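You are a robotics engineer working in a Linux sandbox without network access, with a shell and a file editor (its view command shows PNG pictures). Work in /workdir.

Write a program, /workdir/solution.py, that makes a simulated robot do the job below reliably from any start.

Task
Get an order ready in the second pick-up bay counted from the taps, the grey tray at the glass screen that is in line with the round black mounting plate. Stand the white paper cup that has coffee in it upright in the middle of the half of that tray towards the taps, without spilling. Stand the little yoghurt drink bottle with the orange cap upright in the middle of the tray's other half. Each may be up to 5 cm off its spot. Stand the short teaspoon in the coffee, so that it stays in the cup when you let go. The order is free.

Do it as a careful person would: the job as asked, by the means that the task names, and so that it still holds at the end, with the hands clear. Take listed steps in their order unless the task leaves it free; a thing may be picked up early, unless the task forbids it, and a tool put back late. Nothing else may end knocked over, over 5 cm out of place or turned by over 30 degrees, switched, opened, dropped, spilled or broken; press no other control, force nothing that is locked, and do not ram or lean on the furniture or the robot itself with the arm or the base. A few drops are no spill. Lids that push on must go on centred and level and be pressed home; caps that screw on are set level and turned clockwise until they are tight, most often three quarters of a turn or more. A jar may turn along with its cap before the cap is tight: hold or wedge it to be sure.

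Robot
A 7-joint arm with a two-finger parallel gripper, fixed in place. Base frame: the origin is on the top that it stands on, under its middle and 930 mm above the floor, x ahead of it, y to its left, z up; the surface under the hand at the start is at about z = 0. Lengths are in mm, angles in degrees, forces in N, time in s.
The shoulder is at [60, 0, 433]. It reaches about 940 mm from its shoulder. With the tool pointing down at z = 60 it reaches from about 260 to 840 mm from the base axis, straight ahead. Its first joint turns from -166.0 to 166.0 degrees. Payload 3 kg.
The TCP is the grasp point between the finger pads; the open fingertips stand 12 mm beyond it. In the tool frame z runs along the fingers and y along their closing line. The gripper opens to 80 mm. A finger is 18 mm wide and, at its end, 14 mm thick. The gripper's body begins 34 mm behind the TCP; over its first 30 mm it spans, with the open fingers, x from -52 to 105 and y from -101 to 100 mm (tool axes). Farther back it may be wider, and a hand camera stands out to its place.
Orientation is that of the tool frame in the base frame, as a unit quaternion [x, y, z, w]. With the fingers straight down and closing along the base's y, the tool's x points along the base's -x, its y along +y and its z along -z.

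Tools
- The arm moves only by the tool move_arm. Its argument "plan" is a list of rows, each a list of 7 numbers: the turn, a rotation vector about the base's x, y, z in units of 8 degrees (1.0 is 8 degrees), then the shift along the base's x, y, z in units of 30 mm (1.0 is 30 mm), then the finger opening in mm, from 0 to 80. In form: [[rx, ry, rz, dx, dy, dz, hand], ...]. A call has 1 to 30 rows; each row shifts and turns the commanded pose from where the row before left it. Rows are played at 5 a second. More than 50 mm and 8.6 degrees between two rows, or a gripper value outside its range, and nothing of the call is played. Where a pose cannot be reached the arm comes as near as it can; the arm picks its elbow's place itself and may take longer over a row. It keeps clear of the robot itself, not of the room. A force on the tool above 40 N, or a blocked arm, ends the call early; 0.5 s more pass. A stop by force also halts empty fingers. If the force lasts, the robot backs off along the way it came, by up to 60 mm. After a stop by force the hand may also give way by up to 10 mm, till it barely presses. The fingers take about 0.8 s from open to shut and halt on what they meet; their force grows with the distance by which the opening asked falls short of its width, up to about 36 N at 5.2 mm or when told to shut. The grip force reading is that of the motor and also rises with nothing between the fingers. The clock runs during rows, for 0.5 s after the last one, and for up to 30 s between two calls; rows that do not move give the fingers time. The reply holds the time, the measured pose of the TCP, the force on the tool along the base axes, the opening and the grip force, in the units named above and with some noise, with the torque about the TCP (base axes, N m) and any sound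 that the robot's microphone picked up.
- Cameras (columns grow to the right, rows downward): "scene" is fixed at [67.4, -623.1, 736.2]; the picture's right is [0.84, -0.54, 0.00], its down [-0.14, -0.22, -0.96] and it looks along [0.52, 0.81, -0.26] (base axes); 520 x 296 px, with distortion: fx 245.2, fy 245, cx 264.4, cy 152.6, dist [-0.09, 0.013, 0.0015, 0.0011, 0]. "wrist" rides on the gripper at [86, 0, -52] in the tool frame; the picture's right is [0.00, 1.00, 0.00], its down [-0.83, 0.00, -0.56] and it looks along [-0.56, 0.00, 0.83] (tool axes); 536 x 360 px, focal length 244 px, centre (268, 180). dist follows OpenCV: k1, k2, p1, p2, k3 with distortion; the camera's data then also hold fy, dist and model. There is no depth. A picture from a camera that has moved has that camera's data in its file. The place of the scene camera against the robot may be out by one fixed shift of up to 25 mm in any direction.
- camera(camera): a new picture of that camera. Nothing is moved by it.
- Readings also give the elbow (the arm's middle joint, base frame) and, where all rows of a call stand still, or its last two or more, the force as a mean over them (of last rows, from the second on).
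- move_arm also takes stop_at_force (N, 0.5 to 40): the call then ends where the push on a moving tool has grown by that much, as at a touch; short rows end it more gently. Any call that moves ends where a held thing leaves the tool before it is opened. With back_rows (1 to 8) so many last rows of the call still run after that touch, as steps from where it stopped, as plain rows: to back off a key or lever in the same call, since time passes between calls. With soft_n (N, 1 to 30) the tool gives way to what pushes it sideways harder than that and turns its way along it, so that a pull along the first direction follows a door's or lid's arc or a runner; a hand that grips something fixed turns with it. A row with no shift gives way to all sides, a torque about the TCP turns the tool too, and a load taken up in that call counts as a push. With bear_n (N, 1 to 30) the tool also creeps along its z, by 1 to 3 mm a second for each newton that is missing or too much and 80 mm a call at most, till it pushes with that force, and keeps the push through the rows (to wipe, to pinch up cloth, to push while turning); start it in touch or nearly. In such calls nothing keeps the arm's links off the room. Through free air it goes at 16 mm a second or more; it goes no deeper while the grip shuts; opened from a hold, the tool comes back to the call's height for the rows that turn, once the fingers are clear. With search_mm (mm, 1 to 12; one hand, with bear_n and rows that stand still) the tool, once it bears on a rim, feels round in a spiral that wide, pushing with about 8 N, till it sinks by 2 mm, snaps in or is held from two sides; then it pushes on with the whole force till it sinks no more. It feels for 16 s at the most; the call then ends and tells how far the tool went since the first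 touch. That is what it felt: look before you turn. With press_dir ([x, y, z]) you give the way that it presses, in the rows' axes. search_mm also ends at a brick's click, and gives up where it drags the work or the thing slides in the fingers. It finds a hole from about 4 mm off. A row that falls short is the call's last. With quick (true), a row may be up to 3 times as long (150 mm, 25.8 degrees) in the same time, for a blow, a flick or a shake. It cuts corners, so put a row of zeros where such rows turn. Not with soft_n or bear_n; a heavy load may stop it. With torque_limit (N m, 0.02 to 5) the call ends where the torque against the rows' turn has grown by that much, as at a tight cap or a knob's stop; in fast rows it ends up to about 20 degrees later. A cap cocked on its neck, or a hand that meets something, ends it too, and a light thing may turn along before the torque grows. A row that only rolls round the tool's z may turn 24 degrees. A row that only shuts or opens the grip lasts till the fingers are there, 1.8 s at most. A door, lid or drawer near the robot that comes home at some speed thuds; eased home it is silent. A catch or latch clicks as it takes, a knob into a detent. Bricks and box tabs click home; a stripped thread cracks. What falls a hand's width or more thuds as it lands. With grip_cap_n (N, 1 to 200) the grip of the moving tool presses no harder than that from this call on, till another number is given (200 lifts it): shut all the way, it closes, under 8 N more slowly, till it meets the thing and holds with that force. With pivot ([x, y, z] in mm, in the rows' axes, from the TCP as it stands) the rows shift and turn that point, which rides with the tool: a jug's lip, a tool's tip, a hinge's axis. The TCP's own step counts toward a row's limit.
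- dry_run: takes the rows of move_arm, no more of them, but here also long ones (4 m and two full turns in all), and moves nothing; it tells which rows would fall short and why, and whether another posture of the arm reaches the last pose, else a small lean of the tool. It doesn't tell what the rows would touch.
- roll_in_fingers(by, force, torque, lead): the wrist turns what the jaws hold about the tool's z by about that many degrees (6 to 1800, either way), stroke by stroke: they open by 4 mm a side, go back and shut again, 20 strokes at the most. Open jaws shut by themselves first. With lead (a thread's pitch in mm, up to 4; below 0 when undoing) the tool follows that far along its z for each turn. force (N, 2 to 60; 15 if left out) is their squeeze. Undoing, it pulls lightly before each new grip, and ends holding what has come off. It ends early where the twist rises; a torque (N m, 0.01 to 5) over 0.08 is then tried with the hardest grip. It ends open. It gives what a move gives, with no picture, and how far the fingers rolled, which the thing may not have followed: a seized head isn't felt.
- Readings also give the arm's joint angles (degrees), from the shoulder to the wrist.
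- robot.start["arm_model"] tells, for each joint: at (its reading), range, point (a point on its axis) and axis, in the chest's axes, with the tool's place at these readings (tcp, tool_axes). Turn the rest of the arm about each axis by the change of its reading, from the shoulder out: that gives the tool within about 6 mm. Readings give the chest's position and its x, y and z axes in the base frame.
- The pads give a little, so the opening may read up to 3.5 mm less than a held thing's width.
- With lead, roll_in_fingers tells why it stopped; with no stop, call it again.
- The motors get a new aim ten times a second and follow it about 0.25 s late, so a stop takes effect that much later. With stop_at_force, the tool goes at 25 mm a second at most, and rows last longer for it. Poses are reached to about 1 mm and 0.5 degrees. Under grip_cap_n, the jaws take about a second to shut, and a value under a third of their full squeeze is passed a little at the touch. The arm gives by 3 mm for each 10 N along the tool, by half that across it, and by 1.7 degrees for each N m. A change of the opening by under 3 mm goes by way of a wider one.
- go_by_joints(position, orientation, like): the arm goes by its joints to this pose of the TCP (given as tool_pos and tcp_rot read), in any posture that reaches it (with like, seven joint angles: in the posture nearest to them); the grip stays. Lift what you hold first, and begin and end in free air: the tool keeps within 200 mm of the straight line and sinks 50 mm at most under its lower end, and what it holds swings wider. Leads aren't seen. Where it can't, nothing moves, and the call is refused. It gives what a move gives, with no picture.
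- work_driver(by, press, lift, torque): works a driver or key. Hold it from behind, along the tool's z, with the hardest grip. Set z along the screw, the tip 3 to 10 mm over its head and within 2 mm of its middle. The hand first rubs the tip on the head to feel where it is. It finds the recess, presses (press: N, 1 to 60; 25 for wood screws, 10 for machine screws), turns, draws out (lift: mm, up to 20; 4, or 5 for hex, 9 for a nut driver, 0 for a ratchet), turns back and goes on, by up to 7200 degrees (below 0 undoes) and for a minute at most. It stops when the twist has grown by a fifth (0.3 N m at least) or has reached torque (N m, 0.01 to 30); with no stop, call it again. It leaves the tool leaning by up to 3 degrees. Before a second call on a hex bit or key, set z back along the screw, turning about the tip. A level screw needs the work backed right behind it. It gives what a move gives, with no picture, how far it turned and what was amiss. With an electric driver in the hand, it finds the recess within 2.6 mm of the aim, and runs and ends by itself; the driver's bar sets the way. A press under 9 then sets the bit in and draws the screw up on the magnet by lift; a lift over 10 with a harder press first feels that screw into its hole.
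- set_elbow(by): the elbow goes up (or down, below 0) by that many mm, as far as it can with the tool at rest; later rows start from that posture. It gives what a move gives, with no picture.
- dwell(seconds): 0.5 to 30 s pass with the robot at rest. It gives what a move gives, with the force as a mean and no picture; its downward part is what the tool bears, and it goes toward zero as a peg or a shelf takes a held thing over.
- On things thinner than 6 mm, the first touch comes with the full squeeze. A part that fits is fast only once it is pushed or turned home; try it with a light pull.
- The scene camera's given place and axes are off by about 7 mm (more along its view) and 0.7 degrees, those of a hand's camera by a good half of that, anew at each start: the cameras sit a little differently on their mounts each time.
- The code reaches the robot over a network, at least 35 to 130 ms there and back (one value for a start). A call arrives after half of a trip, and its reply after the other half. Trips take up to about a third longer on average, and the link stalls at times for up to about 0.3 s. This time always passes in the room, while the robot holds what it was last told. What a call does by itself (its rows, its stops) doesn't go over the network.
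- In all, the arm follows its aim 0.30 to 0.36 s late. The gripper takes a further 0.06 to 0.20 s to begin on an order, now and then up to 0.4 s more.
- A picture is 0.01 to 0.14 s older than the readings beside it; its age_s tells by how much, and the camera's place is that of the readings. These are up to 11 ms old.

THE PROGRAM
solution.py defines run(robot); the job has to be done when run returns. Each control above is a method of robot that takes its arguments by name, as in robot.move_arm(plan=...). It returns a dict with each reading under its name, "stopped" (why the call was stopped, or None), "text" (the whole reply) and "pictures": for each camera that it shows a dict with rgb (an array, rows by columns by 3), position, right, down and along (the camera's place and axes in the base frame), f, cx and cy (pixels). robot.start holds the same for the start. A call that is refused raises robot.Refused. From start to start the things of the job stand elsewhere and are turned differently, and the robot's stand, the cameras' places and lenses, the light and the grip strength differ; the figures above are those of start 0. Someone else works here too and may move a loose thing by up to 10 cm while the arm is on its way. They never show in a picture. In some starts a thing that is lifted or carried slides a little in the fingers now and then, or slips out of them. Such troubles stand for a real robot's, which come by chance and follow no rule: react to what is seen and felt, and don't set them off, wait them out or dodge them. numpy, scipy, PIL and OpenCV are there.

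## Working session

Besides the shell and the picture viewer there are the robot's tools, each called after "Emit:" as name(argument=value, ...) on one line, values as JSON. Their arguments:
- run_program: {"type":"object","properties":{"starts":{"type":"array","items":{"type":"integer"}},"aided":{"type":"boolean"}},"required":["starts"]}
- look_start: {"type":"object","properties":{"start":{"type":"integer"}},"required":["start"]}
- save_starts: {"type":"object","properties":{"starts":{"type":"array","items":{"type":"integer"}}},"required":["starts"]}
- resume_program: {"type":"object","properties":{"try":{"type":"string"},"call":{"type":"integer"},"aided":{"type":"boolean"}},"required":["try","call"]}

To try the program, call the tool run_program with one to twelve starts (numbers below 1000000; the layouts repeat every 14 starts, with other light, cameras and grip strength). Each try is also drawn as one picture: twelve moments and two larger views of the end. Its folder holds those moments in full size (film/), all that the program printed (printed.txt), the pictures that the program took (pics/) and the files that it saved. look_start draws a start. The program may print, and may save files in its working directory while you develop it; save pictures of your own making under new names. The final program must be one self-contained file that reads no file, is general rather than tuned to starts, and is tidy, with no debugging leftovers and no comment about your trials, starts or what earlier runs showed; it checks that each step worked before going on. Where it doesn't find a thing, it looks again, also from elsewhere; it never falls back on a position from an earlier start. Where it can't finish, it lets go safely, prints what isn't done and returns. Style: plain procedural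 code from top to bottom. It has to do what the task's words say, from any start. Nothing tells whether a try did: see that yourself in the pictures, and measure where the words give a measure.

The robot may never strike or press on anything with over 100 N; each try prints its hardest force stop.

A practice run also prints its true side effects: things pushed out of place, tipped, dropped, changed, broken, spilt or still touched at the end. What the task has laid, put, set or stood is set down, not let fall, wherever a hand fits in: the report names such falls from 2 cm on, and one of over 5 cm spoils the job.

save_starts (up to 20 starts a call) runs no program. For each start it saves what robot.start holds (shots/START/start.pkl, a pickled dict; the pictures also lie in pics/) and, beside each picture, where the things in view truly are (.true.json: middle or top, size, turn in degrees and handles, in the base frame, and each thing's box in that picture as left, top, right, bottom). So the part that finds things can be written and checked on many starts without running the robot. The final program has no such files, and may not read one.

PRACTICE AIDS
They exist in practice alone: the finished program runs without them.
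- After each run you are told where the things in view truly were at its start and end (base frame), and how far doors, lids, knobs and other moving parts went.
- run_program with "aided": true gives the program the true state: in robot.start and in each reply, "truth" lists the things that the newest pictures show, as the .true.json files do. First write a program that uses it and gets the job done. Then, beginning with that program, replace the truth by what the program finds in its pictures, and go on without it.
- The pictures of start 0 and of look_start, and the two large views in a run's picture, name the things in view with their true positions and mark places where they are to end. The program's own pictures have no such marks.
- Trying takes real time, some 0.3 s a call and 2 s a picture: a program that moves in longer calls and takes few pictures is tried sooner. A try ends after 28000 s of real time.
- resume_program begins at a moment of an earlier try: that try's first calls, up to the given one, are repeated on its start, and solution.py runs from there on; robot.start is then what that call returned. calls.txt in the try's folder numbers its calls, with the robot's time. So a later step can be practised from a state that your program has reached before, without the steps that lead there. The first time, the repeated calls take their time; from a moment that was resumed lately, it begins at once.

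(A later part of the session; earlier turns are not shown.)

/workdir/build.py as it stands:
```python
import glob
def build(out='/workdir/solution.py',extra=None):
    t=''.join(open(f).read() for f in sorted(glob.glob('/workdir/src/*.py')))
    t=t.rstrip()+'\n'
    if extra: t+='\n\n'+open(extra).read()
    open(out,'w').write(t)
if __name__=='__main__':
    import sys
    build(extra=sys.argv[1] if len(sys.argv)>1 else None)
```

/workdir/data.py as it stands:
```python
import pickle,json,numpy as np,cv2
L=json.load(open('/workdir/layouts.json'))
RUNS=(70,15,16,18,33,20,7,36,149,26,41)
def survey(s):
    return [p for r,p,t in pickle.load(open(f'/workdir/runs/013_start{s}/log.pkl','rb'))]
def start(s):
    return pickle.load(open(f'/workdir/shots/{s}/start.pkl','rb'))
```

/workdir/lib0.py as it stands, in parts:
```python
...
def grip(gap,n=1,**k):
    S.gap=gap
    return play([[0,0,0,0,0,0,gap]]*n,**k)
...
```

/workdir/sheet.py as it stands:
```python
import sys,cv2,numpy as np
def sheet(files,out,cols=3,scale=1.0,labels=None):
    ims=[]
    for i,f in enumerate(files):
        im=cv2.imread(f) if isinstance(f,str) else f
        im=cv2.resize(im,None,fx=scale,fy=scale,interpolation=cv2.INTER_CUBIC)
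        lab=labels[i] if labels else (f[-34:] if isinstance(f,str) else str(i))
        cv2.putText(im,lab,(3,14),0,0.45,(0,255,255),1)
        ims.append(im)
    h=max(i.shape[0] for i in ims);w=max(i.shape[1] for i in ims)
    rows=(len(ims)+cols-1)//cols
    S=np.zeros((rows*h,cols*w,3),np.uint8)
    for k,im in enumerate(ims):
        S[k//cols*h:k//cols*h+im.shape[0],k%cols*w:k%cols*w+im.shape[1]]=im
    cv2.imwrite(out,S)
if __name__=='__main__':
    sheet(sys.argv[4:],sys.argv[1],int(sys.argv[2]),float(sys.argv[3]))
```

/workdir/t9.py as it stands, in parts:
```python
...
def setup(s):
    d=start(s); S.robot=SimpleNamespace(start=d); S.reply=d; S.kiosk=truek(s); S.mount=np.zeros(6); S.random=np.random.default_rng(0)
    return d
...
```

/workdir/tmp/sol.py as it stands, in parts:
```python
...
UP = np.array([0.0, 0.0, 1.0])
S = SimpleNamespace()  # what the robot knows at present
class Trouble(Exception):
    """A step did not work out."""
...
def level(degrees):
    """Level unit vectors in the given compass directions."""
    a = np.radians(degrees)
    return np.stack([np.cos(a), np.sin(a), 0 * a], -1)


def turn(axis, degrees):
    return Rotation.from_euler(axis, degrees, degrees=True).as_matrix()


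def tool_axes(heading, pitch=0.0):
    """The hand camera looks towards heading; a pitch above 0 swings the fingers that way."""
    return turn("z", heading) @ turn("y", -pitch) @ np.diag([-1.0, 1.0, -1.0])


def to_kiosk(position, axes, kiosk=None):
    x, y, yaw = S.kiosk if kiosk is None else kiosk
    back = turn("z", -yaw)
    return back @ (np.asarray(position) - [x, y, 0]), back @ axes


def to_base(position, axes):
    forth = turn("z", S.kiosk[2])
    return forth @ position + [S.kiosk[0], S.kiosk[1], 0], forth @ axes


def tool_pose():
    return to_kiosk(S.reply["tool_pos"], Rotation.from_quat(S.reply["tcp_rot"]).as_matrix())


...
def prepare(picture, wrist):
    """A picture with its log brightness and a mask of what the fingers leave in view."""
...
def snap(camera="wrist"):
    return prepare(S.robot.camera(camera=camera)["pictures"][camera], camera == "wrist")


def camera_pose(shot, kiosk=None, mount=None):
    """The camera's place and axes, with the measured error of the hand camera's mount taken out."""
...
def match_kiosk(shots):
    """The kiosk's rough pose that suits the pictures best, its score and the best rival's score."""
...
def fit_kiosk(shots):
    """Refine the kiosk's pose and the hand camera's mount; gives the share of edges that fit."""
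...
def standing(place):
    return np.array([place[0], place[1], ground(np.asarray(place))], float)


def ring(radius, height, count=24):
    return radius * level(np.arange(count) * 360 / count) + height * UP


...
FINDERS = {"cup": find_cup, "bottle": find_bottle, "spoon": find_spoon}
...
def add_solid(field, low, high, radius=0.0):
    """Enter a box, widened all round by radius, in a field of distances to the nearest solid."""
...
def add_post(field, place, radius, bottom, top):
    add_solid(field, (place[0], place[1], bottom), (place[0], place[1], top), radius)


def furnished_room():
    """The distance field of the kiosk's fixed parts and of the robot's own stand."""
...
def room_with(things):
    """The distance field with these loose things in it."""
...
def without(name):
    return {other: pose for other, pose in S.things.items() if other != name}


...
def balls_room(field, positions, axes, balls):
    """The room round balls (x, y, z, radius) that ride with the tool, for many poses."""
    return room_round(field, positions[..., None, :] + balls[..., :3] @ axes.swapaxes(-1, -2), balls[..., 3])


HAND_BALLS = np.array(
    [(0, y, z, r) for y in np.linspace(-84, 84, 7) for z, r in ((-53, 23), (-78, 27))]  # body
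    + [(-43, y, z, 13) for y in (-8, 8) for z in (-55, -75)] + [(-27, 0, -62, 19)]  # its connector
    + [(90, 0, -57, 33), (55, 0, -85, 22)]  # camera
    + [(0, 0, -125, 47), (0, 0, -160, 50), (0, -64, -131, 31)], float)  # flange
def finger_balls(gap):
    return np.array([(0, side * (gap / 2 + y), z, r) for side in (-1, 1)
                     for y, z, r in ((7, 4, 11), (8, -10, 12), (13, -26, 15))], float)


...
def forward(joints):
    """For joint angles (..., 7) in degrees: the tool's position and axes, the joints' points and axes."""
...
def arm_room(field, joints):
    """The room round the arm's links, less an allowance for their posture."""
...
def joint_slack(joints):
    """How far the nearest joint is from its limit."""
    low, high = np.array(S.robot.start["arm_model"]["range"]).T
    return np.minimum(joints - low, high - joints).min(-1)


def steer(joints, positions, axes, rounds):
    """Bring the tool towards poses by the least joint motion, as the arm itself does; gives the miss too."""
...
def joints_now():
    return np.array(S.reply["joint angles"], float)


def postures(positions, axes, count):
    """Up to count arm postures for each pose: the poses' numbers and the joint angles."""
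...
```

View /workdir/tmp/a.png

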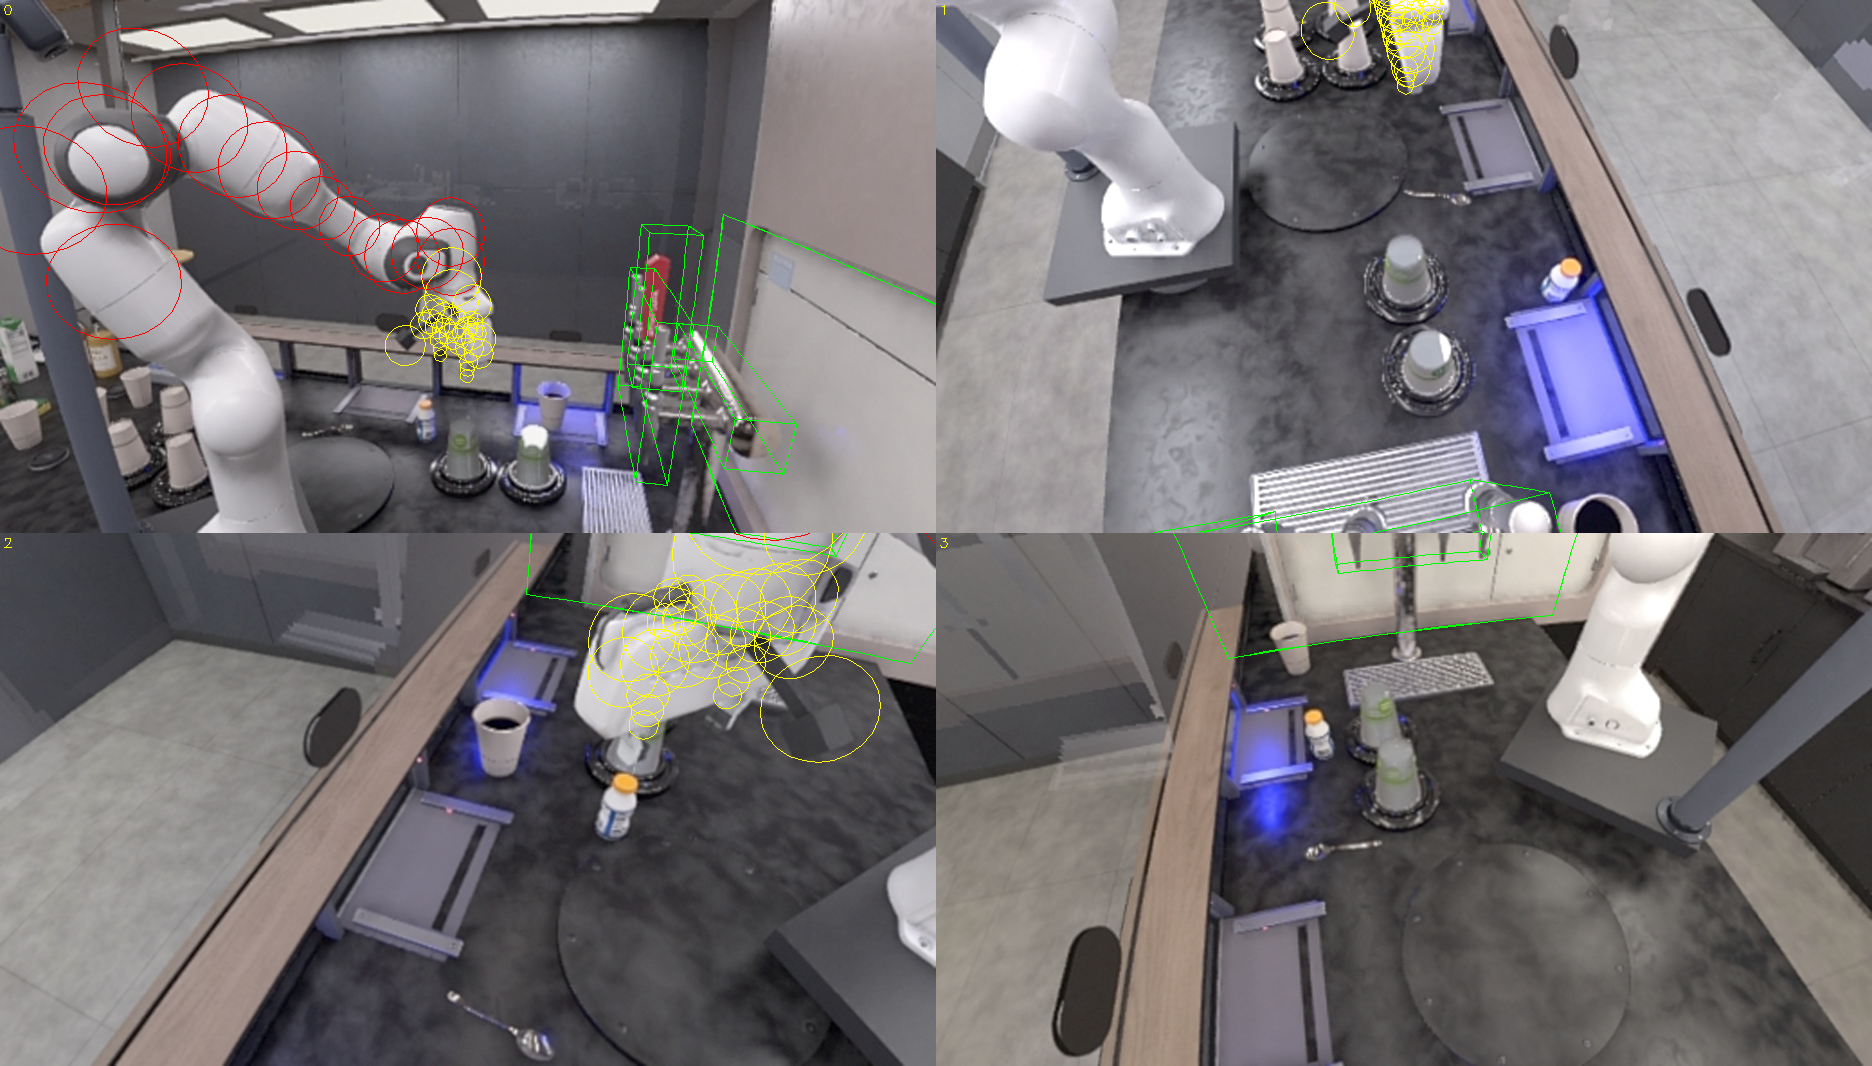

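```bash
cd /workdir; cat > src/f_plan.py <<'E'

# ---------------------------------------------------------------- planning
#
# A track is a list of tool poses (position, axes) joined by straight moves, with a cost. Its legs tell
# for each move the finger opening, whether the load is in the hand, and how near the fingertips may
# come to what lies under them.

NO_LOAD = np.zeros((0, 4))


def make_track(poses, cost=0.0, load=NO_LOAD, **notes):
    return SimpleNamespace(poses=poses, cost=cost, load=load, **notes)


def leg_poses(tracks, k):
    """Closely spaced poses along the move to each track's pose k."""
    (p0, a0), (p1, a1) = ([np.array([track.poses[i][j] for track in tracks]) for j in (0, 1)]
                          for i in (max(k - 1, 0), k))
    twist = Rotation.from_matrix(a1 @ a0.swapaxes(1, 2)).as_rotvec()
    count = int(max(np.linalg.norm(p1 - p0, axis=1).max() / 18, np.linalg.norm(twist, axis=1).max() / 0.12)) + 1
    shares = np.arange(1, count + 1)[:, None, None] / count
    spins = Rotation.from_rotvec((shares * twist).reshape(-1, 3)).as_matrix().reshape(count, -1, 3, 3)
    return p0 + shares * (p1 - p0), spins @ a0


def clear_tracks(tracks, legs, field):
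    """The tracks along which the hand and its load touch nothing, the best first."""
    for track in tracks:
        track.room = 18.0
    for k, (gap, loaded, dip) in enumerate(legs):
        if not tracks:
            break
        positions, axes = leg_poses(tracks, k)
        room = balls_room(field, positions, axes, HAND_BALLS).min(0)
        fingers = balls_room(field, positions + dip * UP, axes, finger_balls(gap)).min(0)
        room = np.where(fingers < 3, 0, room)
        if loaded:
            room = np.minimum(room, balls_room(field, positions, axes, np.array([t.load for t in tracks])).min(0) + 2)
        for track, value in zip(tracks, room):
            track.room = min(track.room, value)
        tracks = [track for track in tracks if track.room >= 4]
    return sorted(tracks, key=lambda track: track.cost - track.room)


def reachable(tracks, k, field):
    """The tracks whose pose k the arm can take."""
    if not tracks:
        return []
    which, joints = postures(*(np.array([track.poses[k][j] for track in tracks]) for j in (0, 1)), 16)
    return [tracks[i] for i in np.unique(which[arm_room(field, joints) > 0])]


def rate_arm(tracks, joints, field):
    """Follow each track from its posture; gives a merit, which is -inf where the arm cannot."""
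    room, slack, strain = (np.full(len(tracks), value) for value in (35.0, 18.0, 0.0))
    for k in range(len(tracks[0].poses)):
        for positions, axes in zip(*leg_poses(tracks, k)):
            before = joints
            joints, miss = steer(joints, positions, axes, 3)
            room = np.minimum(room, arm_room(field, joints))
            slack = np.minimum(slack, np.minimum(joint_slack(joints), (joints[:, 3] - 15) / 1.5))
            strain = np.maximum(strain, np.maximum(abs(joints - before).max(1), 8 * miss))
    merit = 0.5 * room + 0.8 * slack - 0.7 * np.maximum(strain - 8, 0)
    return np.where((room > 0) & (slack > 1.5) & (strain < 20), merit, -np.inf)


def best_track(tracks, legs, field):
    """The best of the tracks, with the posture to begin it in, or None."""
    tracks, best, top = clear_tracks(tracks, legs, field), None, -np.inf
    for first in range(0, min(len(tracks), 600), 40):
        batch = tracks[first:first + 40]
        if top > batch[0].room - batch[0].cost + 26:
            break
        which, joints = postures(*(np.array([track.poses[0][j] for track in batch]) for j in (0, 1)), 20)
        if len(which) == 0:
            continue
        chosen = [batch[i] for i in which]
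        merit = rate_arm(chosen, joints, field) + [track.room - track.cost for track in chosen]
        merit -= 0.02 * np.linalg.norm(joints - joints_now(), axis=1)
        if merit.max() > top:
            top, best = merit.max(), chosen[merit.argmax()]
            best.joints, best.merit = joints[merit.argmax()], top
    return best


def fits_from_here(track, legs, field):
    """Whether the arm can follow the track from its present pose and posture."""
    track.poses[0] = tool_pose()
    return bool(clear_tracks([track], legs, field)) and rate_arm([track], joints_now()[None], field)[0] > -np.inf


def posture_room(field, joints, balls):
    positions, axes, _, _ = forward(joints)
    return np.minimum(balls_room(field, positions, axes, balls), arm_room(field, joints))


def joint_route(goal, field, balls):
    """Postures that lead to the goal by straight joint moves with room to spare, or None."""
    start = joints_now()
    ends = np.array([start, goal])
    end_room = posture_room(field, ends, balls)

    def cost(a, b):
        a, b = np.broadcast_arrays(a, b)
        span = np.linalg.norm(b - a, axis=1)
        way = a + np.linspace(0, 1, int(abs(b - a)[:, :6].max() / 3) + 8)[:, None, None] * (b - a)
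        room = posture_room(field, way, balls)
        least = (end_room - 5 + 0.4 * np.linalg.norm(way[..., None, :] - ends, axis=-1)).min(-1)
        tight = np.maximum(40 - room, 0).mean(0)
        return np.where((room >= np.minimum(least, 15)).all(0), span * (1 + tight / 12), np.inf)

    direct = cost(start[None], goal[None])[0]
    if direct < 1.3 * np.linalg.norm(goal - start) + 10:
        return [goal]
    shares = np.clip(S.random.uniform(-0.2, 1.2, (500, 1)), 0, 1)
    vias = start + shares * (goal - start) + S.random.normal(size=(500, 7)) * S.random.uniform(4, 35, (500, 1))
    vias = vias[(joint_slack(vias) > 5) & (vias[:, 3] < 155) & (posture_room(field, vias, balls) > 20)]
    options = [(direct, [goal])]
    if len(vias):
        out, back = cost(start, vias), cost(vias, goal)
        options.append(((out + back).min(), [vias[(out + back).argmin()], goal]))
        first, second = (pick.ravel() for pick in np.meshgrid(np.argsort(out)[:60:3], np.argsort(back)[:60:3]))
        total = out[first] + cost(vias[first], vias[second]) + back[second] + 15
        options.append((total.min(), [vias[first[total.argmin()]], vias[second[total.argmin()]], goal]))
    total, route = min(options, key=lambda option: option[0])
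    return route if total < np.inf else None

E
cat > src/g_move.py <<'E'

# ---------------------------------------------------------------- moving

def play(rows, **options):
    """Play rows of (turn in degrees, shift in mm), given along the base's axes."""
    plan = [[float(v) for v in (*row[:3] / 8, *row[3:] / 30, S.gap)] for row in rows]
    S.reply = S.robot.move_arm(plan=plan, **options)
    return S.reply["stopped"]


def set_fingers(gap):
    S.gap = gap
    play(np.zeros((3, 6)))


def glide(position, axes, pace=30.0, **options):
    """Move in a straight line, at most pace mm a row, easing in and out; gives why it stopped, or None."""
    goal_position, goal_axes = to_base(position, axes)
    while True:
        twist = (Rotation.from_matrix(goal_axes) * Rotation.from_quat(S.reply["tcp_rot"]).inv()).as_rotvec()
        move = np.append(np.degrees(twist), goal_position - S.reply["tool_pos"])
        count = int(max(np.linalg.norm(move[3:]) / pace, np.linalg.norm(move[:3]) / min(pace / 4, 7))) + 1
        calls = (count + 25) // 26
        steps = np.arange(1, -(-count // calls) + (4 if pace > 5 else 1))
        shares = np.minimum(np.minimum(steps, steps[::-1]), 4 if pace > 5 else 1)
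        stopped = play(np.outer(np.append(shares / shares.sum() / calls, 0), move), **options)
        if stopped or calls == 1:
            return stopped


def move_to(position, axes, pace=30.0, **options):
    """A straight move that has to arrive."""
    for _ in range(3):
        stopped = glide(position, axes, pace, **options)
        if stopped:
            raise Trouble(f"a move was stopped ({stopped})")
        miss = np.linalg.norm(tool_pose()[0] - position)
        if miss < 1.5:
            return
    if miss > 5:
        raise Trouble("the arm fell short of its aim")


def feel_down(depth, force):
    """Go down slowly until something is touched; tells whether it was."""
    position, axes = tool_pose()
    return bool(glide(position - depth * UP, axes, 1.3, stop_at_force=force))


def travel(goal, load=NO_LOAD):
    """Go by the joints to a posture, above everything that stands loose on the counter."""
    field = room_with(S.things)
    add_solid(field, (-900, -1100, 0), (1000, 200, 105))
    balls = np.vstack([HAND_BALLS, finger_balls(S.gap), load])
    route = None
    for _ in range(40):
        route = route or joint_route(goal, field, balls) or joint_route(goal, field, balls)
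        if route is None:
            raise Trouble("there is no clear way for the arm")
        change = route[0] - joints_now()
        parts = int(abs(change / (30, 30, 40, 30, 45, 40, 70)).max()) + 1
        aim = joints_now() + change / parts
        position, axes = to_base(*forward(aim)[:2])
        S.reply = S.robot.go_by_joints(position=position.tolist(), like=aim.tolist(),
                                       orientation=Rotation.from_matrix(axes).as_quat().tolist())
        if S.reply["stopped"]:
            raise Trouble(f"a move was stopped ({S.reply['stopped']})")
        if parts == 1 and len(route) == 1:
            return
        astray = np.linalg.norm(forward(joints_now())[2] - forward(aim)[2], axis=1).max() > 15
        route = None if astray else route[parts == 1:]
    raise Trouble("the arm does not take the posture asked for")


def get_clear():
    """Feel the way out into free air, if the hand is low or near something."""
    field = room_with(S.things)
    balls = np.vstack([HAND_BALLS, finger_balls(S.gap)])
    position, axes = tool_pose()
    if position[2] > 135 and posture_room(field, joints_now(), balls) > 20:
        return
    rise = max(170 - position[2], 0)
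    shifts = np.vstack([ring(out, rise + up, 12) for out in (60, 120) for up in (0, 60)]
                       + [ring(0, rise + up, 1) for up in (0, 100, 260)])
    joints, rooms = np.tile(joints_now(), (len(shifts), 1)), []
    for share in np.linspace(0.1, 1, 10):
        joints, miss = steer(joints, position + share * shifts, axes, 3)
        rooms.append(np.minimum(posture_room(field, joints, balls), 35) - 10 * miss)
    merit = np.mean(rooms, 0) + 2 * np.min(rooms, 0) + rooms[-1] - 0.02 * np.linalg.norm(shifts, axis=1)
    if posture_room(S.room, joints_now(), balls) < -10:
        merit[:-1] = -np.inf
    move_to(position + shifts[merit.argmax()], axes, stop_at_force=10)

E
cat > src/h_look.py <<'E'

# ---------------------------------------------------------------- looking

FIRST_VIEWS = (((-30, -130), 120), ((300, -110), 80), ((620, -80), 40))
MORE_VIEWS = (((780, -70), 30), ((-260, -150), 140), ((120, -300), 70), ((0, -40), 90), ((430, -90), 30),
              ((-130, -340), 150), ((520, -380), 20), ((-450, -100), 150))


def view_from(target, heading, height=300.0, latitude=30):
    """Take a picture of a place from above, looking roughly towards heading; None if the arm cannot."""
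    tracks = []
    for swing in np.arange(-latitude, latitude + 1, 15):
        for pitch in (-20, -10, 0, 12):
            for higher in (0, 50):
                axes = tool_axes(heading + swing, pitch)
                rise = height + higher
                eye = np.append(target[:2], rise + 50) - level(heading + swing) * rise * np.tan(np.radians(pitch + 26))
                cost = abs(swing) / 10 + abs(pitch + 10) / 5 + higher / 15
                tracks.append(make_track([(eye - axes @ [86, 0, -52], axes)], cost))
    field = room_with(S.things)
    roomy = [track for track in tracks
             if balls_room(field, *track.poses[0], np.vstack([HAND_BALLS, finger_balls(80)])) > 35]
    track = best_track(roomy, [(80, False, 0)], field)
    if track is None:
        return None
    if S.gap != 80:
        set_fingers(80)
    travel(track.joints)
    return still_picture()


def still_picture():
    play(np.zeros((1, 6)))
    return snap()


def note_things(shots, names):
    """Look for these things all over the pictures, and keep the best sighting of each."""
    for name in names:
        sightings = []
        for shot in shots:
            eye = camera_pose(shot)[0]
            found = FINDERS[name](shot, eye, 650)
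            if found:
                sightings.append((found[0] - np.linalg.norm(found[1][:3] - eye) / 2500, found[1]))
        if sightings:
            S.things[name] = max(sightings, key=lambda sighting: sighting[0])[1]


def find_kiosk():
    """Find the kiosk's frame, check it from close by and note the things on the way."""
    shots = [prepare(S.robot.start["pictures"][camera], camera == "wrist") for camera in ("wrist", "scene")]
    for _ in range(3):
        kiosk, score, rival = match_kiosk(shots)
        if score > 65 and score > 1.2 * rival:
            S.kiosk, S.mount = kiosk, np.zeros(6)
            S.room = furnished_room()
            get_clear()
            close = []
            for target, heading in FIRST_VIEWS:
                close += filter(None, [view_from(target, heading)])
                share = fit_kiosk(close) if close else 0
                S.room = furnished_room()
                if share < 0.5:
                    break
            else:
                note_things(close, FINDERS)
                return
        position, axes = tool_pose()
        position[2] = max(position[2], 660)
        move_to(position, axes, stop_at_force=10)
        shots = [snap("scene")]
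        for swing in (-70, 70, 0):
            move_to(position, turn("z", swing) @ axes)
            shots.append(snap())
    raise Trouble("the pick-up bays were not found")


def sight(name, shot):
    """Look for a thing round its last known place; tells whether it is in the picture."""
    found = FINDERS[name](shot, S.things[name][:3], 130)
    if found:
        S.things[name] = found[1]
    return bool(found)


def find_again(name):
    """Look for a thing round its last known place, then all over the counter."""
    if name in S.things:
        place = S.things[name]
        facing = np.degrees(np.arctan2(*(place[:3] - to_kiosk(np.zeros(3), np.eye(3))[0])[1::-1]))
        for swing in (0, 50, -50):
            shot = view_from(place, facing + swing, 280)
            if shot and sight(name, shot):
                return True
        del S.things[name]
    for target, heading in MORE_VIEWS + FIRST_VIEWS:
        shot = view_from(target, heading)
        if shot:
            note_things([shot], [other for other in FINDERS if other not in S.things])
        if name in S.things:
            return True
    return False

E
cat > src/i_carry.py <<'E'

# ---------------------------------------------------------------- picking up and setting down

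SPOTS = {"cup": np.array([50.0, 0.0]), "bottle": np.array([-50.0, 0.0])}
AIMS = {"cup": np.array([52.0, -22.0]), "bottle": np.array([-54.0, -20.0])}  # leaves the hand room at the ledge
OPEN = {"cup": 40, "bottle": 60, "spoon": 28}
LET_GO = {"cup": 30, "bottle": 50, "spoon": 22}
HELD = {"cup": (1.0, 7.0), "bottle": (27.0, 40.0), "spoon": (2.5, 14.0)}
SHAPES = {  # balls in each thing's own frame
    "cup": np.vstack([np.c_[ring(24, 8, 8), [8] * 8], np.c_[ring(40, 103, 10), [8] * 10], [(0, 0, 55, 39)]]),
    "bottle": np.vstack([np.c_[ring(16, 8, 6), [8] * 6], [(0, 0, 42, 24), (0, 0, 72, 21)]]),
    "spoon": np.array([(x, 0, 7, 7) for x in (-64, -40, -15, 10, 32, 64)] + [(47, y, 7, 7) for y in (-8, 8)], float)}


def grip_pose(pose, grip):
    """The tool's pose for a grip on a thing; a grip is a tool pose in the thing's own frame."""
    spin = turn("z", pose[3])
    return pose[:3] + spin @ grip.position, spin @ grip.axes


def make_grip(name, position, axes, cost, **notes):
    load = np.c_[(SHAPES[name][:, :3] - position) @ axes, SHAPES[name][:, 3]]
    return SimpleNamespace(position=np.asarray(position, float), axes=axes, cost=cost, load=load, **notes)


def carrying_grips(name):
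    """The cup is pinched at its rim, the bottle held by its cap, the spoon in its middle."""
    grips = []
    if name == "spoon":
        for heading, pitch, along in np.array(np.meshgrid((0, 180), (0, 15, -15, 28), (-5, -25))).reshape(3, -1).T:
            tips = 12 * np.cos(np.radians(pitch)) + 9 * abs(np.sin(np.radians(pitch)))
            grips.append(make_grip(name, (along, 0, tips), tool_axes(heading, pitch),
                                   abs(pitch) / 8 + abs(along) / 8, heading=heading))
        return grips
    for heading in range(0, 360, 15):
        if name == "bottle":
            grips += [make_grip(name, (0, 0, 99), tool_axes(heading, pitch), abs(pitch - 32) / 6, heading=heading)
                      for pitch in (0, 15, 25, 35, 44)]
            continue
        for side in (1, -1):
            for pitch in (0, 15, 24, 31):
                axes = turn("z", heading) @ turn("x", 7 * side) @ tool_axes(0, pitch)
                grips.append(make_grip(name, 41.5 * level(heading - 90 * side) + 97 * UP, axes,
                                       abs(pitch - 28) / 8, heading=heading))
    return grips


def way_in(position, axes):
    """The poses to look from, to begin the last approach from, and to grip at."""
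    look = position - 110 * axes[:, 2] + 50 * UP
    return [(look, axes), (position - 45 * axes[:, 2], axes), (position, axes)]


def legs_in(name):
    return [(OPEN[name], False, 0)] * 2 + [(OPEN[name], False, 14 if name == "spoon" else 0)]


def carry_legs(name):
    dip, width = (14 if name == "spoon" else 0), HELD[name][1]
    return (legs_in(name) + [(width, False, dip)] + [(width, True, 0)] * 3
            + [(width, False, dip), (LET_GO[name], False, dip), (LET_GO[name], False, 0)])


def carry_track(name, grip, goal, way):
    """Pick the thing up, carry it low and level by two corners, and set it down at goal."""
    start = S.things[name]
    spin = (goal[3] - start[3] + 180) % 360 - 180
    height = max(start[2], goal[2], 6) + way.lift
    corners = ((start, 0), (way.first, way.turned), (way.second, 1), (goal, 1))
    poses = way_in(*grip_pose(start, grip))
    poses += [grip_pose(np.array([*place[:2], height, start[3] + share * spin]), grip) for place, share in corners]
    poses += way_in(*grip_pose(goal, grip))[::-1]
    return make_track(poses, grip.cost + way.cost + abs(spin) / 25, grip.load, grip=grip, goal=goal, way=way)


def carry_ways(name, goal, field):
    """A few ways along which the thing itself passes, the low and short ones first."""
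    start, ways = S.things[name], []
    shape = SHAPES[name] if name != "spoon" else np.array([(0.0, 0, 7, 7)])
    for lift in (30, 55, 135):
        for lane in {min(start[1], goal[1]), (start[1] + goal[1]) / 2, -70, -100, -125, -150, -175, -350}:
            for lead in (0, 0.25, 0.5):
                corners = np.array([start[:2], (start[0] + lead * (goal[0] - start[0]), lane), (goal[0], lane), goal[:2]])
                line = np.vstack([np.linspace(a, b, 30) for a, b in zip(corners, corners[1:])])
                line = np.c_[line, np.full(len(line), max(start[2], goal[2], 6) + lift)]
                room = min(balls_room(field, line, np.eye(3), shape).min(), 16)
                length = np.linalg.norm(np.diff(corners, axis=0), axis=1).sum()
                cost = (lift - 30) / 5 + length / 150 + max(lane + 100, 0) / 30
                if room > 4:
                    ways.append((cost - room, cost, lift, lane, corners))
    best = {}
    for _, cost, lift, lane, corners in sorted(ways, key=lambda way: way[0]):
        best.setdefault((lift, lane), (cost, lift, corners))
    return [SimpleNamespace(first=corners[1], second=corners[2], turned=turned, lift=lift, cost=cost + turned)
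            for cost, lift, corners in list(best.values())[:4] for turned in (0, 1)]


def plan_carry(name, places, headings):
    """The best way to take a thing to one of the places, turned so that the hand or the spoon has a heading."""
    field = room_with(without(name))
    picks = [make_track(way_in(*grip_pose(S.things[name], grip)), grip.cost, grip=grip) for grip in carrying_grips(name)]
    picks = reachable(clear_tracks(picks, legs_in(name), field), 2, field)
    tracks = []
    for place, wanted in zip(places, headings):
        goals = [(pick.grip, np.append(standing(place), heading - (name != "spoon") * pick.grip.heading))
                 for pick in picks for heading in wanted]
        ends = [make_track(way_in(*grip_pose(goal, grip)), grip=grip, goal=goal) for grip, goal in goals]
        ends = clear_tracks(ends, legs_in(name), field)
        ways = carry_ways(name, standing(place), field) if ends else []
        tracks += [carry_track(name, end.grip, end.goal, way) for end in ends for way in ways]
    return best_track(tracks, carry_legs(name), field)


def holding(name):
    return S.gap == 0 and HELD[name][0] < S.reply["finger_gap"] < HELD[name][1]


def go_and_look(name, track):
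    """Go to the track's first pose and look at the thing; tells whether it is still where it was."""
    before = S.things[name]
    travel(track.joints)
    if not sight(name, still_picture()):
        raise Trouble(f"the {name} is no longer where it was")
    change = S.things[name] - before
    return np.hypot(*change[:2]) < 15 and abs((change[3] + 180) % 360 - 180) < 10


def take(name, track):
    """Reach for the thing, shut the fingers on it and lift it to the track's fourth pose."""
    position, axes = track.poses[2]
    set_fingers(OPEN[name])
    move_to(*track.poses[1])
    if name == "spoon":
        move_to(position + 7 * UP, axes, stop_at_force=5)
        if not feel_down(14, 2.5) or tool_pose()[0][2] > position[2] + 6:
            raise Trouble("the fingers did not get down beside the spoon")
        glide(tool_pose()[0] + 0.7 * UP, axes, 1.0)
    else:
        move_to(position, axes, stop_at_force=4)
    set_fingers(0)
    if not holding(name):
        raise Trouble(f"the fingers missed the {name}")
    S.held, S.trail = name, [tool_pose()]
    carry_to(name, track.poses[3], 10)


def carry_to(name, pose, pace):
    stopped = glide(*pose, pace)
    if not holding(name):
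        raise Trouble(f"the {name} slipped out of the fingers")
    if stopped or np.linalg.norm(tool_pose()[0] - pose[0]) > 12:
        raise Trouble(f"the {name} could not be carried on ({stopped})")
    S.trail.append(pose)


def set_down(name, position, axes):
    """Lower the thing until it stands, let go and draw the hand back."""
    if not glide(position + 10 * UP, axes, 4.0, stop_at_force=3):
        feel_down(tool_pose()[0][2] - position[2] + 1.5, 2.5)
    if tool_pose()[0][2] > position[2] + 18:
        raise Trouble(f"something is in the way under the {name}")
    set_fingers(LET_GO[name])
    S.held = None
    look, back, _ = way_in(*tool_pose())
    move_to(*back, 10)
    move_to(*look)


def carry(name, track):
    """Carry a thing as planned, and look where it has come to stand."""
    if not go_and_look(name, track):
        return
    track = carry_track(name, track.grip, track.goal, track.way)
    if not fits_from_here(track, carry_legs(name), room_with(without(name))):
        return
    take(name, track)
    for pose in track.poses[4:7]:
        carry_to(name, pose, 26)
    set_down(name, *track.poses[7])
    S.things[name] = track.goal * [1, 1, 1, name == "spoon"]
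    set_fingers(80)
    if not sight(name, snap()):
        raise Trouble(f"the {name} is not to be seen where it was set down")

E
cat > t10.py <<'E'
from off import *
from t9 import setup
for k in map(int,sys.argv[1:]):
    d=setup(k); S.room=furnished_room(); l=L[str(k%14)]; S.gap=80
    S.things={n:np.append(standing(l[n]),l['spoon_yaw'] if n=='spoon' else 0) for n in('cup','bottle','spoon')}
    for n in('bottle','cup'):
        t=time.time(); tr=plan_carry(n,[AIMS[n]],[(60,75,90,105,120)])
        if tr is None: print(k,n,'NONE'); continue
        z=tr.grip.axes[:,2]
        print(k,n,'h',tr.grip.heading,'tilt %.0f'%np.degrees(np.arccos(-z[2])),'side',np.sign(np.cross(tr.grip.position,level(tr.grip.heading))[2].round()),'h2',tr.goal[3]+tr.grip.heading,'way',tr.way.first.round(),tr.way.lift,tr.way.turned,'room %.0f arm %.0f'%(tr.room,tr.merit-tr.room+tr.cost),tr.joints.round(),'%.1fs'%(time.time()-t))
        S.things[n]=np.append(standing(AIMS[n]),0)
E
python3 t10.py 0 1 2 3 4 5 6 7 8 9 10 11 12 13
```

```text
0 bottle h 90 tilt 35 side 0.0 h2 105.0 way [  62. -125.] 30 0 room 17 arm 28 [  84.   11.  -45.  143.  125.   12. -125.] 0.8s
0 cup h 105 tilt 32 side -1.0 h2 90.0 way [282. -70.] 30 1 room 8 arm 28 [  58.   56.  -62.  103.   95.   57. -109.] 0.2s
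1 bottle h 345 tilt 25 side 0.0 h2 75.0 way [ 446. -135.] 30 0 room 5 arm 29 [-25.  45. -55. 111.  18.  36.  68.] 0.6s
1 cup NONE
2 bottle NONE
2 cup h 75 tilt 17 side -1.0 h2 105.0 way [383. -70.] 30 0 room 9 arm 29 [ 17.  42. -14.  90.  16.  33. -35.] 0.4s
3 bottle h 210 tilt 35 side 0.0 h2 105.0 way [  50. -125.] 30 0 room 6 arm 26 [  71.   30.  -53.  122.   40.   80. -172.] 5.2s
3 cup h 60 tilt 25 side 1.0 h2 60.0 way [147. -70.] 30 0 room 12 arm 30 [ 16.  18.   9. 136.  -1.   1.  12.] 0.8s
4 bottle h 345 tilt 35 side 0.0 h2 75.0 way [ 300. -129.] 30 0 room 11 arm 23 [ 99.  49. -65. 122.  13.  41.  90.] 0.5s
4 cup NONE
5 bottle h 240 tilt 25 side 0.0 h2 105.0 way [ 168. -125.] 30 0 room 5 arm 27 [ -20.   55.   53.   82.  -35.   89. -158.] 0.5s
5 cup h 45 tilt 25 side -1.0 h2 105.0 way [ 405. -100.] 30 0 room 12 arm 26 [ 30.  56. -39.  82.  40.  31. -21.] 0.7s
6 bottle h 60 tilt 35 side 0.0 h2 90.0 way [  96. -100.] 30 1 room 17 arm 28 [ 76.  27. -35. 125. 128.  -4. -95.] 0.8s
6 cup h 45 tilt 25 side -1.0 h2 105.0 way [ 294. -100.] 30 0 room 12 arm 29 [ 66.  50. -57. 112.  61.  26. -27.] 0.6s
7 bottle h 210 tilt 25 side 0.0 h2 105.0 way [ 501. -116.] 30 0 room 5 arm 14 [  54.   34.  -48.  110.   34.   75. -176.] 1.2s
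7 cup NONE
8 bottle h 60 tilt 35 side 0.0 h2 90.0 way [  93. -100.] 30 0 room 17 arm 28 [ 74.  28. -32. 123. 123.  -6. -90.] 0.6s
8 cup h 45 tilt 25 side -1.0 h2 105.0 way [ 378. -100.] 30 0 room 9 arm 28 [ 15.  45. -18.  90.  12.  23.  -7.] 0.8s
9 bottle h 0 tilt 35 side 0.0 h2 75.0 way [ 102. -125.] 30 0 room 15 arm 27 [-100.  -75.  102.  135.   59.   45.   52.] 0.8s
9 cup h 45 tilt 17 side -1.0 h2 105.0 way [ 308. -125.] 30 0 room 9 arm 30 [-19.  32. -19. 108.   2.  28.   8.] 0.5s
10 bottle h 345 tilt 25 side 0.0 h2 105.0 way [ 469. -121.] 30 0 room 4 arm 28 [101.  33. -57. 123.   5.  45. 103.] 1.1s
10 cup h 60 tilt 25 side -1.0 h2 120.0 way [429. -70.] 30 0 room 12 arm 14 [ 58.  41. -45. 113.  55.  20. -40.] 0.5s
11 bottle h 90 tilt 35 side 0.0 h2 90.0 way [ 104. -100.] 30 0 room 17 arm 28 [ 78.  33. -49. 125. 102.  27. -98.] 0.6s
11 cup h 60 tilt 25 side -1.0 h2 105.0 way [381. -70.] 30 0 room 12 arm 29 [  3.  47.  -4.  84.   6.  24. -21.] 0.7s
12 bottle h 90 tilt 35 side 0.0 h2 105.0 way [ 152. -100.] 30 0 room 17 arm 29 [  58.   33.  -40.  118.   93.   30. -100.] 0.8s
12 cup h 45 tilt 25 side -1.0 h2 105.0 way [ 283. -100.] 30 0 room 12 arm 29 [ 69.  47. -57. 116.  61.  24. -27.] 0.7s
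13 bottle NONE
13 cup h 60 tilt 17 side -1.0 h2 105.0 way [ 404. -100.] 30 0 room 7 arm 29 [-18.  57. -38.  74.  39.  45. -33.] 0.8s
```

```bash
cd /workdir; cat > x1.py <<'E'
def run(robot):
    np.set_printoptions(precision=1,suppress=True,linewidth=200)
    S.robot,S.reply,S.gap,S.things,S.held=robot,robot.start,80,{},None
    S.kiosk,S.mount,S.random=np.zeros(3),np.zeros(6),np.random.default_rng(0)
    find_kiosk()
    print(S.kiosk,S.mount,{k:v for k,v in S.things.items()},S.reply['time_s'])
    out=[]
    for h,th,side,z in ((90,31,1,97),(90,38,1,99),(90,44,1,101),(75,38,1,99),(60,38,1,99),(105,38,-1,99),(120,38,-1,99),(90,38,1,112),(90,20,1,97),(90,0,0,130),(90,40,0,178),(90,40,0,70),(60,20,1,97)):
        A=turn('z',h)@turn('x',7*side)@tool_axes(0,th)
        p=np.array([0,-75,z*1.]); tr=make_track([(p+[0,-40,110],A),(p,A),(p+[0,85,0],A)])
        far=np.full(S.room.shape,120,np.uint8); add_solid(far,(-900,-1100,-20),(1000,200,0))
        for st in CUP_STACKS: add_post(far,st,49,0,152)
        tr=best_track([tr],[(20,False,0)]*3,far)
        if tr is None: print(h,th,'no'); continue
        travel(tr.joints); set_fingers(20); move_to(p,A)
        ys=np.arange(-75,60,1.); rooms=balls_room(S.room,np.c_[0*ys,ys,z+0*ys],A,np.vstack([HAND_BALLS,finger_balls(20)])); y0=ys[np.argmax(rooms<0)]
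        move_to(np.array([0,y0-14,z]),A,10,stop_at_force=3)
        st=glide(np.array([0,y0+22,z]),A,1.0,stop_at_force=2.5) or glide(np.array([0,y0+45,z]),A,1.0,stop_at_force=2.5)
        q,R=tool_pose(); play(np.zeros((3,6)))
        print(h,th,side,z,'model',y0,'real',q,bool(st),turn('z',-S.kiosk[2])@S.reply['mean force'])
        move_to(p,A); move_to(p+[0,-40,110],A)
E
python3 build.py x1.py
```

```text
(no output)
```

Emit:
run_program(starts=[31])

```text
start 31: the program ran to its end; ended at 351 s after 159 calls; force stops 0; side effects: none; picture: runs/014_start31/film.png
truly, at the start (base frame, mm): large paper cup middle [616.0, 316.0, 55.0], turned 172.0 degrees; second pick-up bay top [471.0, 512.0, 4.0], turned 135.0 degrees; yoghurt drink middle [407.0, 229.0, 52.0], turned 32.0 degrees; teaspoon middle [223.0, 524.0, 7.0], turned -148.0 degrees; lid middle [407.0, 229.0, 102.0], turned 32.0 degrees; clear plastic cup middle [509.0, 110.0, 85.0], turned -135.0 degrees; clear plastic cup middle [509.0, 110.0, 77.0], turned -68.0 degrees; clear plastic cup middle [509.0, 110.0, 69.0], turned 0.0 degrees; clear plastic cup middle [509.0, 110.0, 61.0], turned 67.0 degrees; second hatch shutter middle [533.0, 573.0, 79.0], slid to 0.0 (shut 0.0, open 158.0)
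truly, at the end (base frame, mm): large paper cup middle [616.0, 316.0, 55.0], turned 172.0 degrees; second pick-up bay top [471.0, 512.0, 4.0], turned 135.0 degrees; teaspoon middle [223.0, 524.0, 7.0], turned -148.0 degrees; second hatch shutter middle [533.0, 573.0, 79.0], slid to 0.0 (shut 0.0, open 158.0)
truly, parts that move: second hatch shutter slides from 0 (shut) to 158 (open) mm: 0 at the start, 0 to 0 on the way, 0 at the end; first hatch shutter slides from 0 (shut) to 158 (open) mm: 0 at the start, 0 to 0 on the way, 0 at the end
[472.7 509.  -45.2] [-0.4 -1.2  4.8 -0.4 -0.  -0.5] {'cup': array([239.4, -35.3,   0. ,   0. ]), 'spoon': array([-184.8, -166.2,    0. ,  256. ])} 18.5
90 31 1 97 model -6.0 real [ 1.2 -3.2 96.1] True [-0.2 -1.  -0.5]
90 38 1 99 model 2.0 real [ 0.4  3.6 97. ] True [-0.  -1.3 -2.3]
90 44 1 101 model 10.0 real [ -0.3   9.8 101.2] True [ 0.   0.  -0.1]
75 38 1 99 model 3.0 real [ 0.6  1.5 99.9] True [ 0.  -0.2  0. ]
60 38 1 99 model -16.0 real [ 0.2 -9.7 99.4] True [-0.1 -0.  -0.1]
105 38 -1 99 model 3.0 real [ 0.8  1.3 98.4] True [-0.1 -0.2 -0.2]
120 38 -1 99 model -16.0 real [ -0.1 -11.6  99.2] True [ 0.2 -0.  -0.3]
90 38 1 112 model 2.0 real [  0.6   3.1 112.2] True [-0.  -0.3 -0. ]
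90 20 1 97 model -19.0 real [ -0.8 -14.5  96.7] True [ 0.  -0.7 -0.1]
90 0 0 130 model -41.0 real [ -0.3 -36.1 129.6] True [-0.2 -0.   0.2]
90 40 0 178 model 0.0 real [  0.3   0.9 177.9] True [-0.1  0.1  0.1]
90 40 0 70 model 18.0 real [ 0.1 56.2 71.6] True [ 0.2 -0.   0.1]
60 20 1 97 model -32.0 real [ -0.4 -25.5  96.1] True [ 0.  -0.6 -0.4]
```

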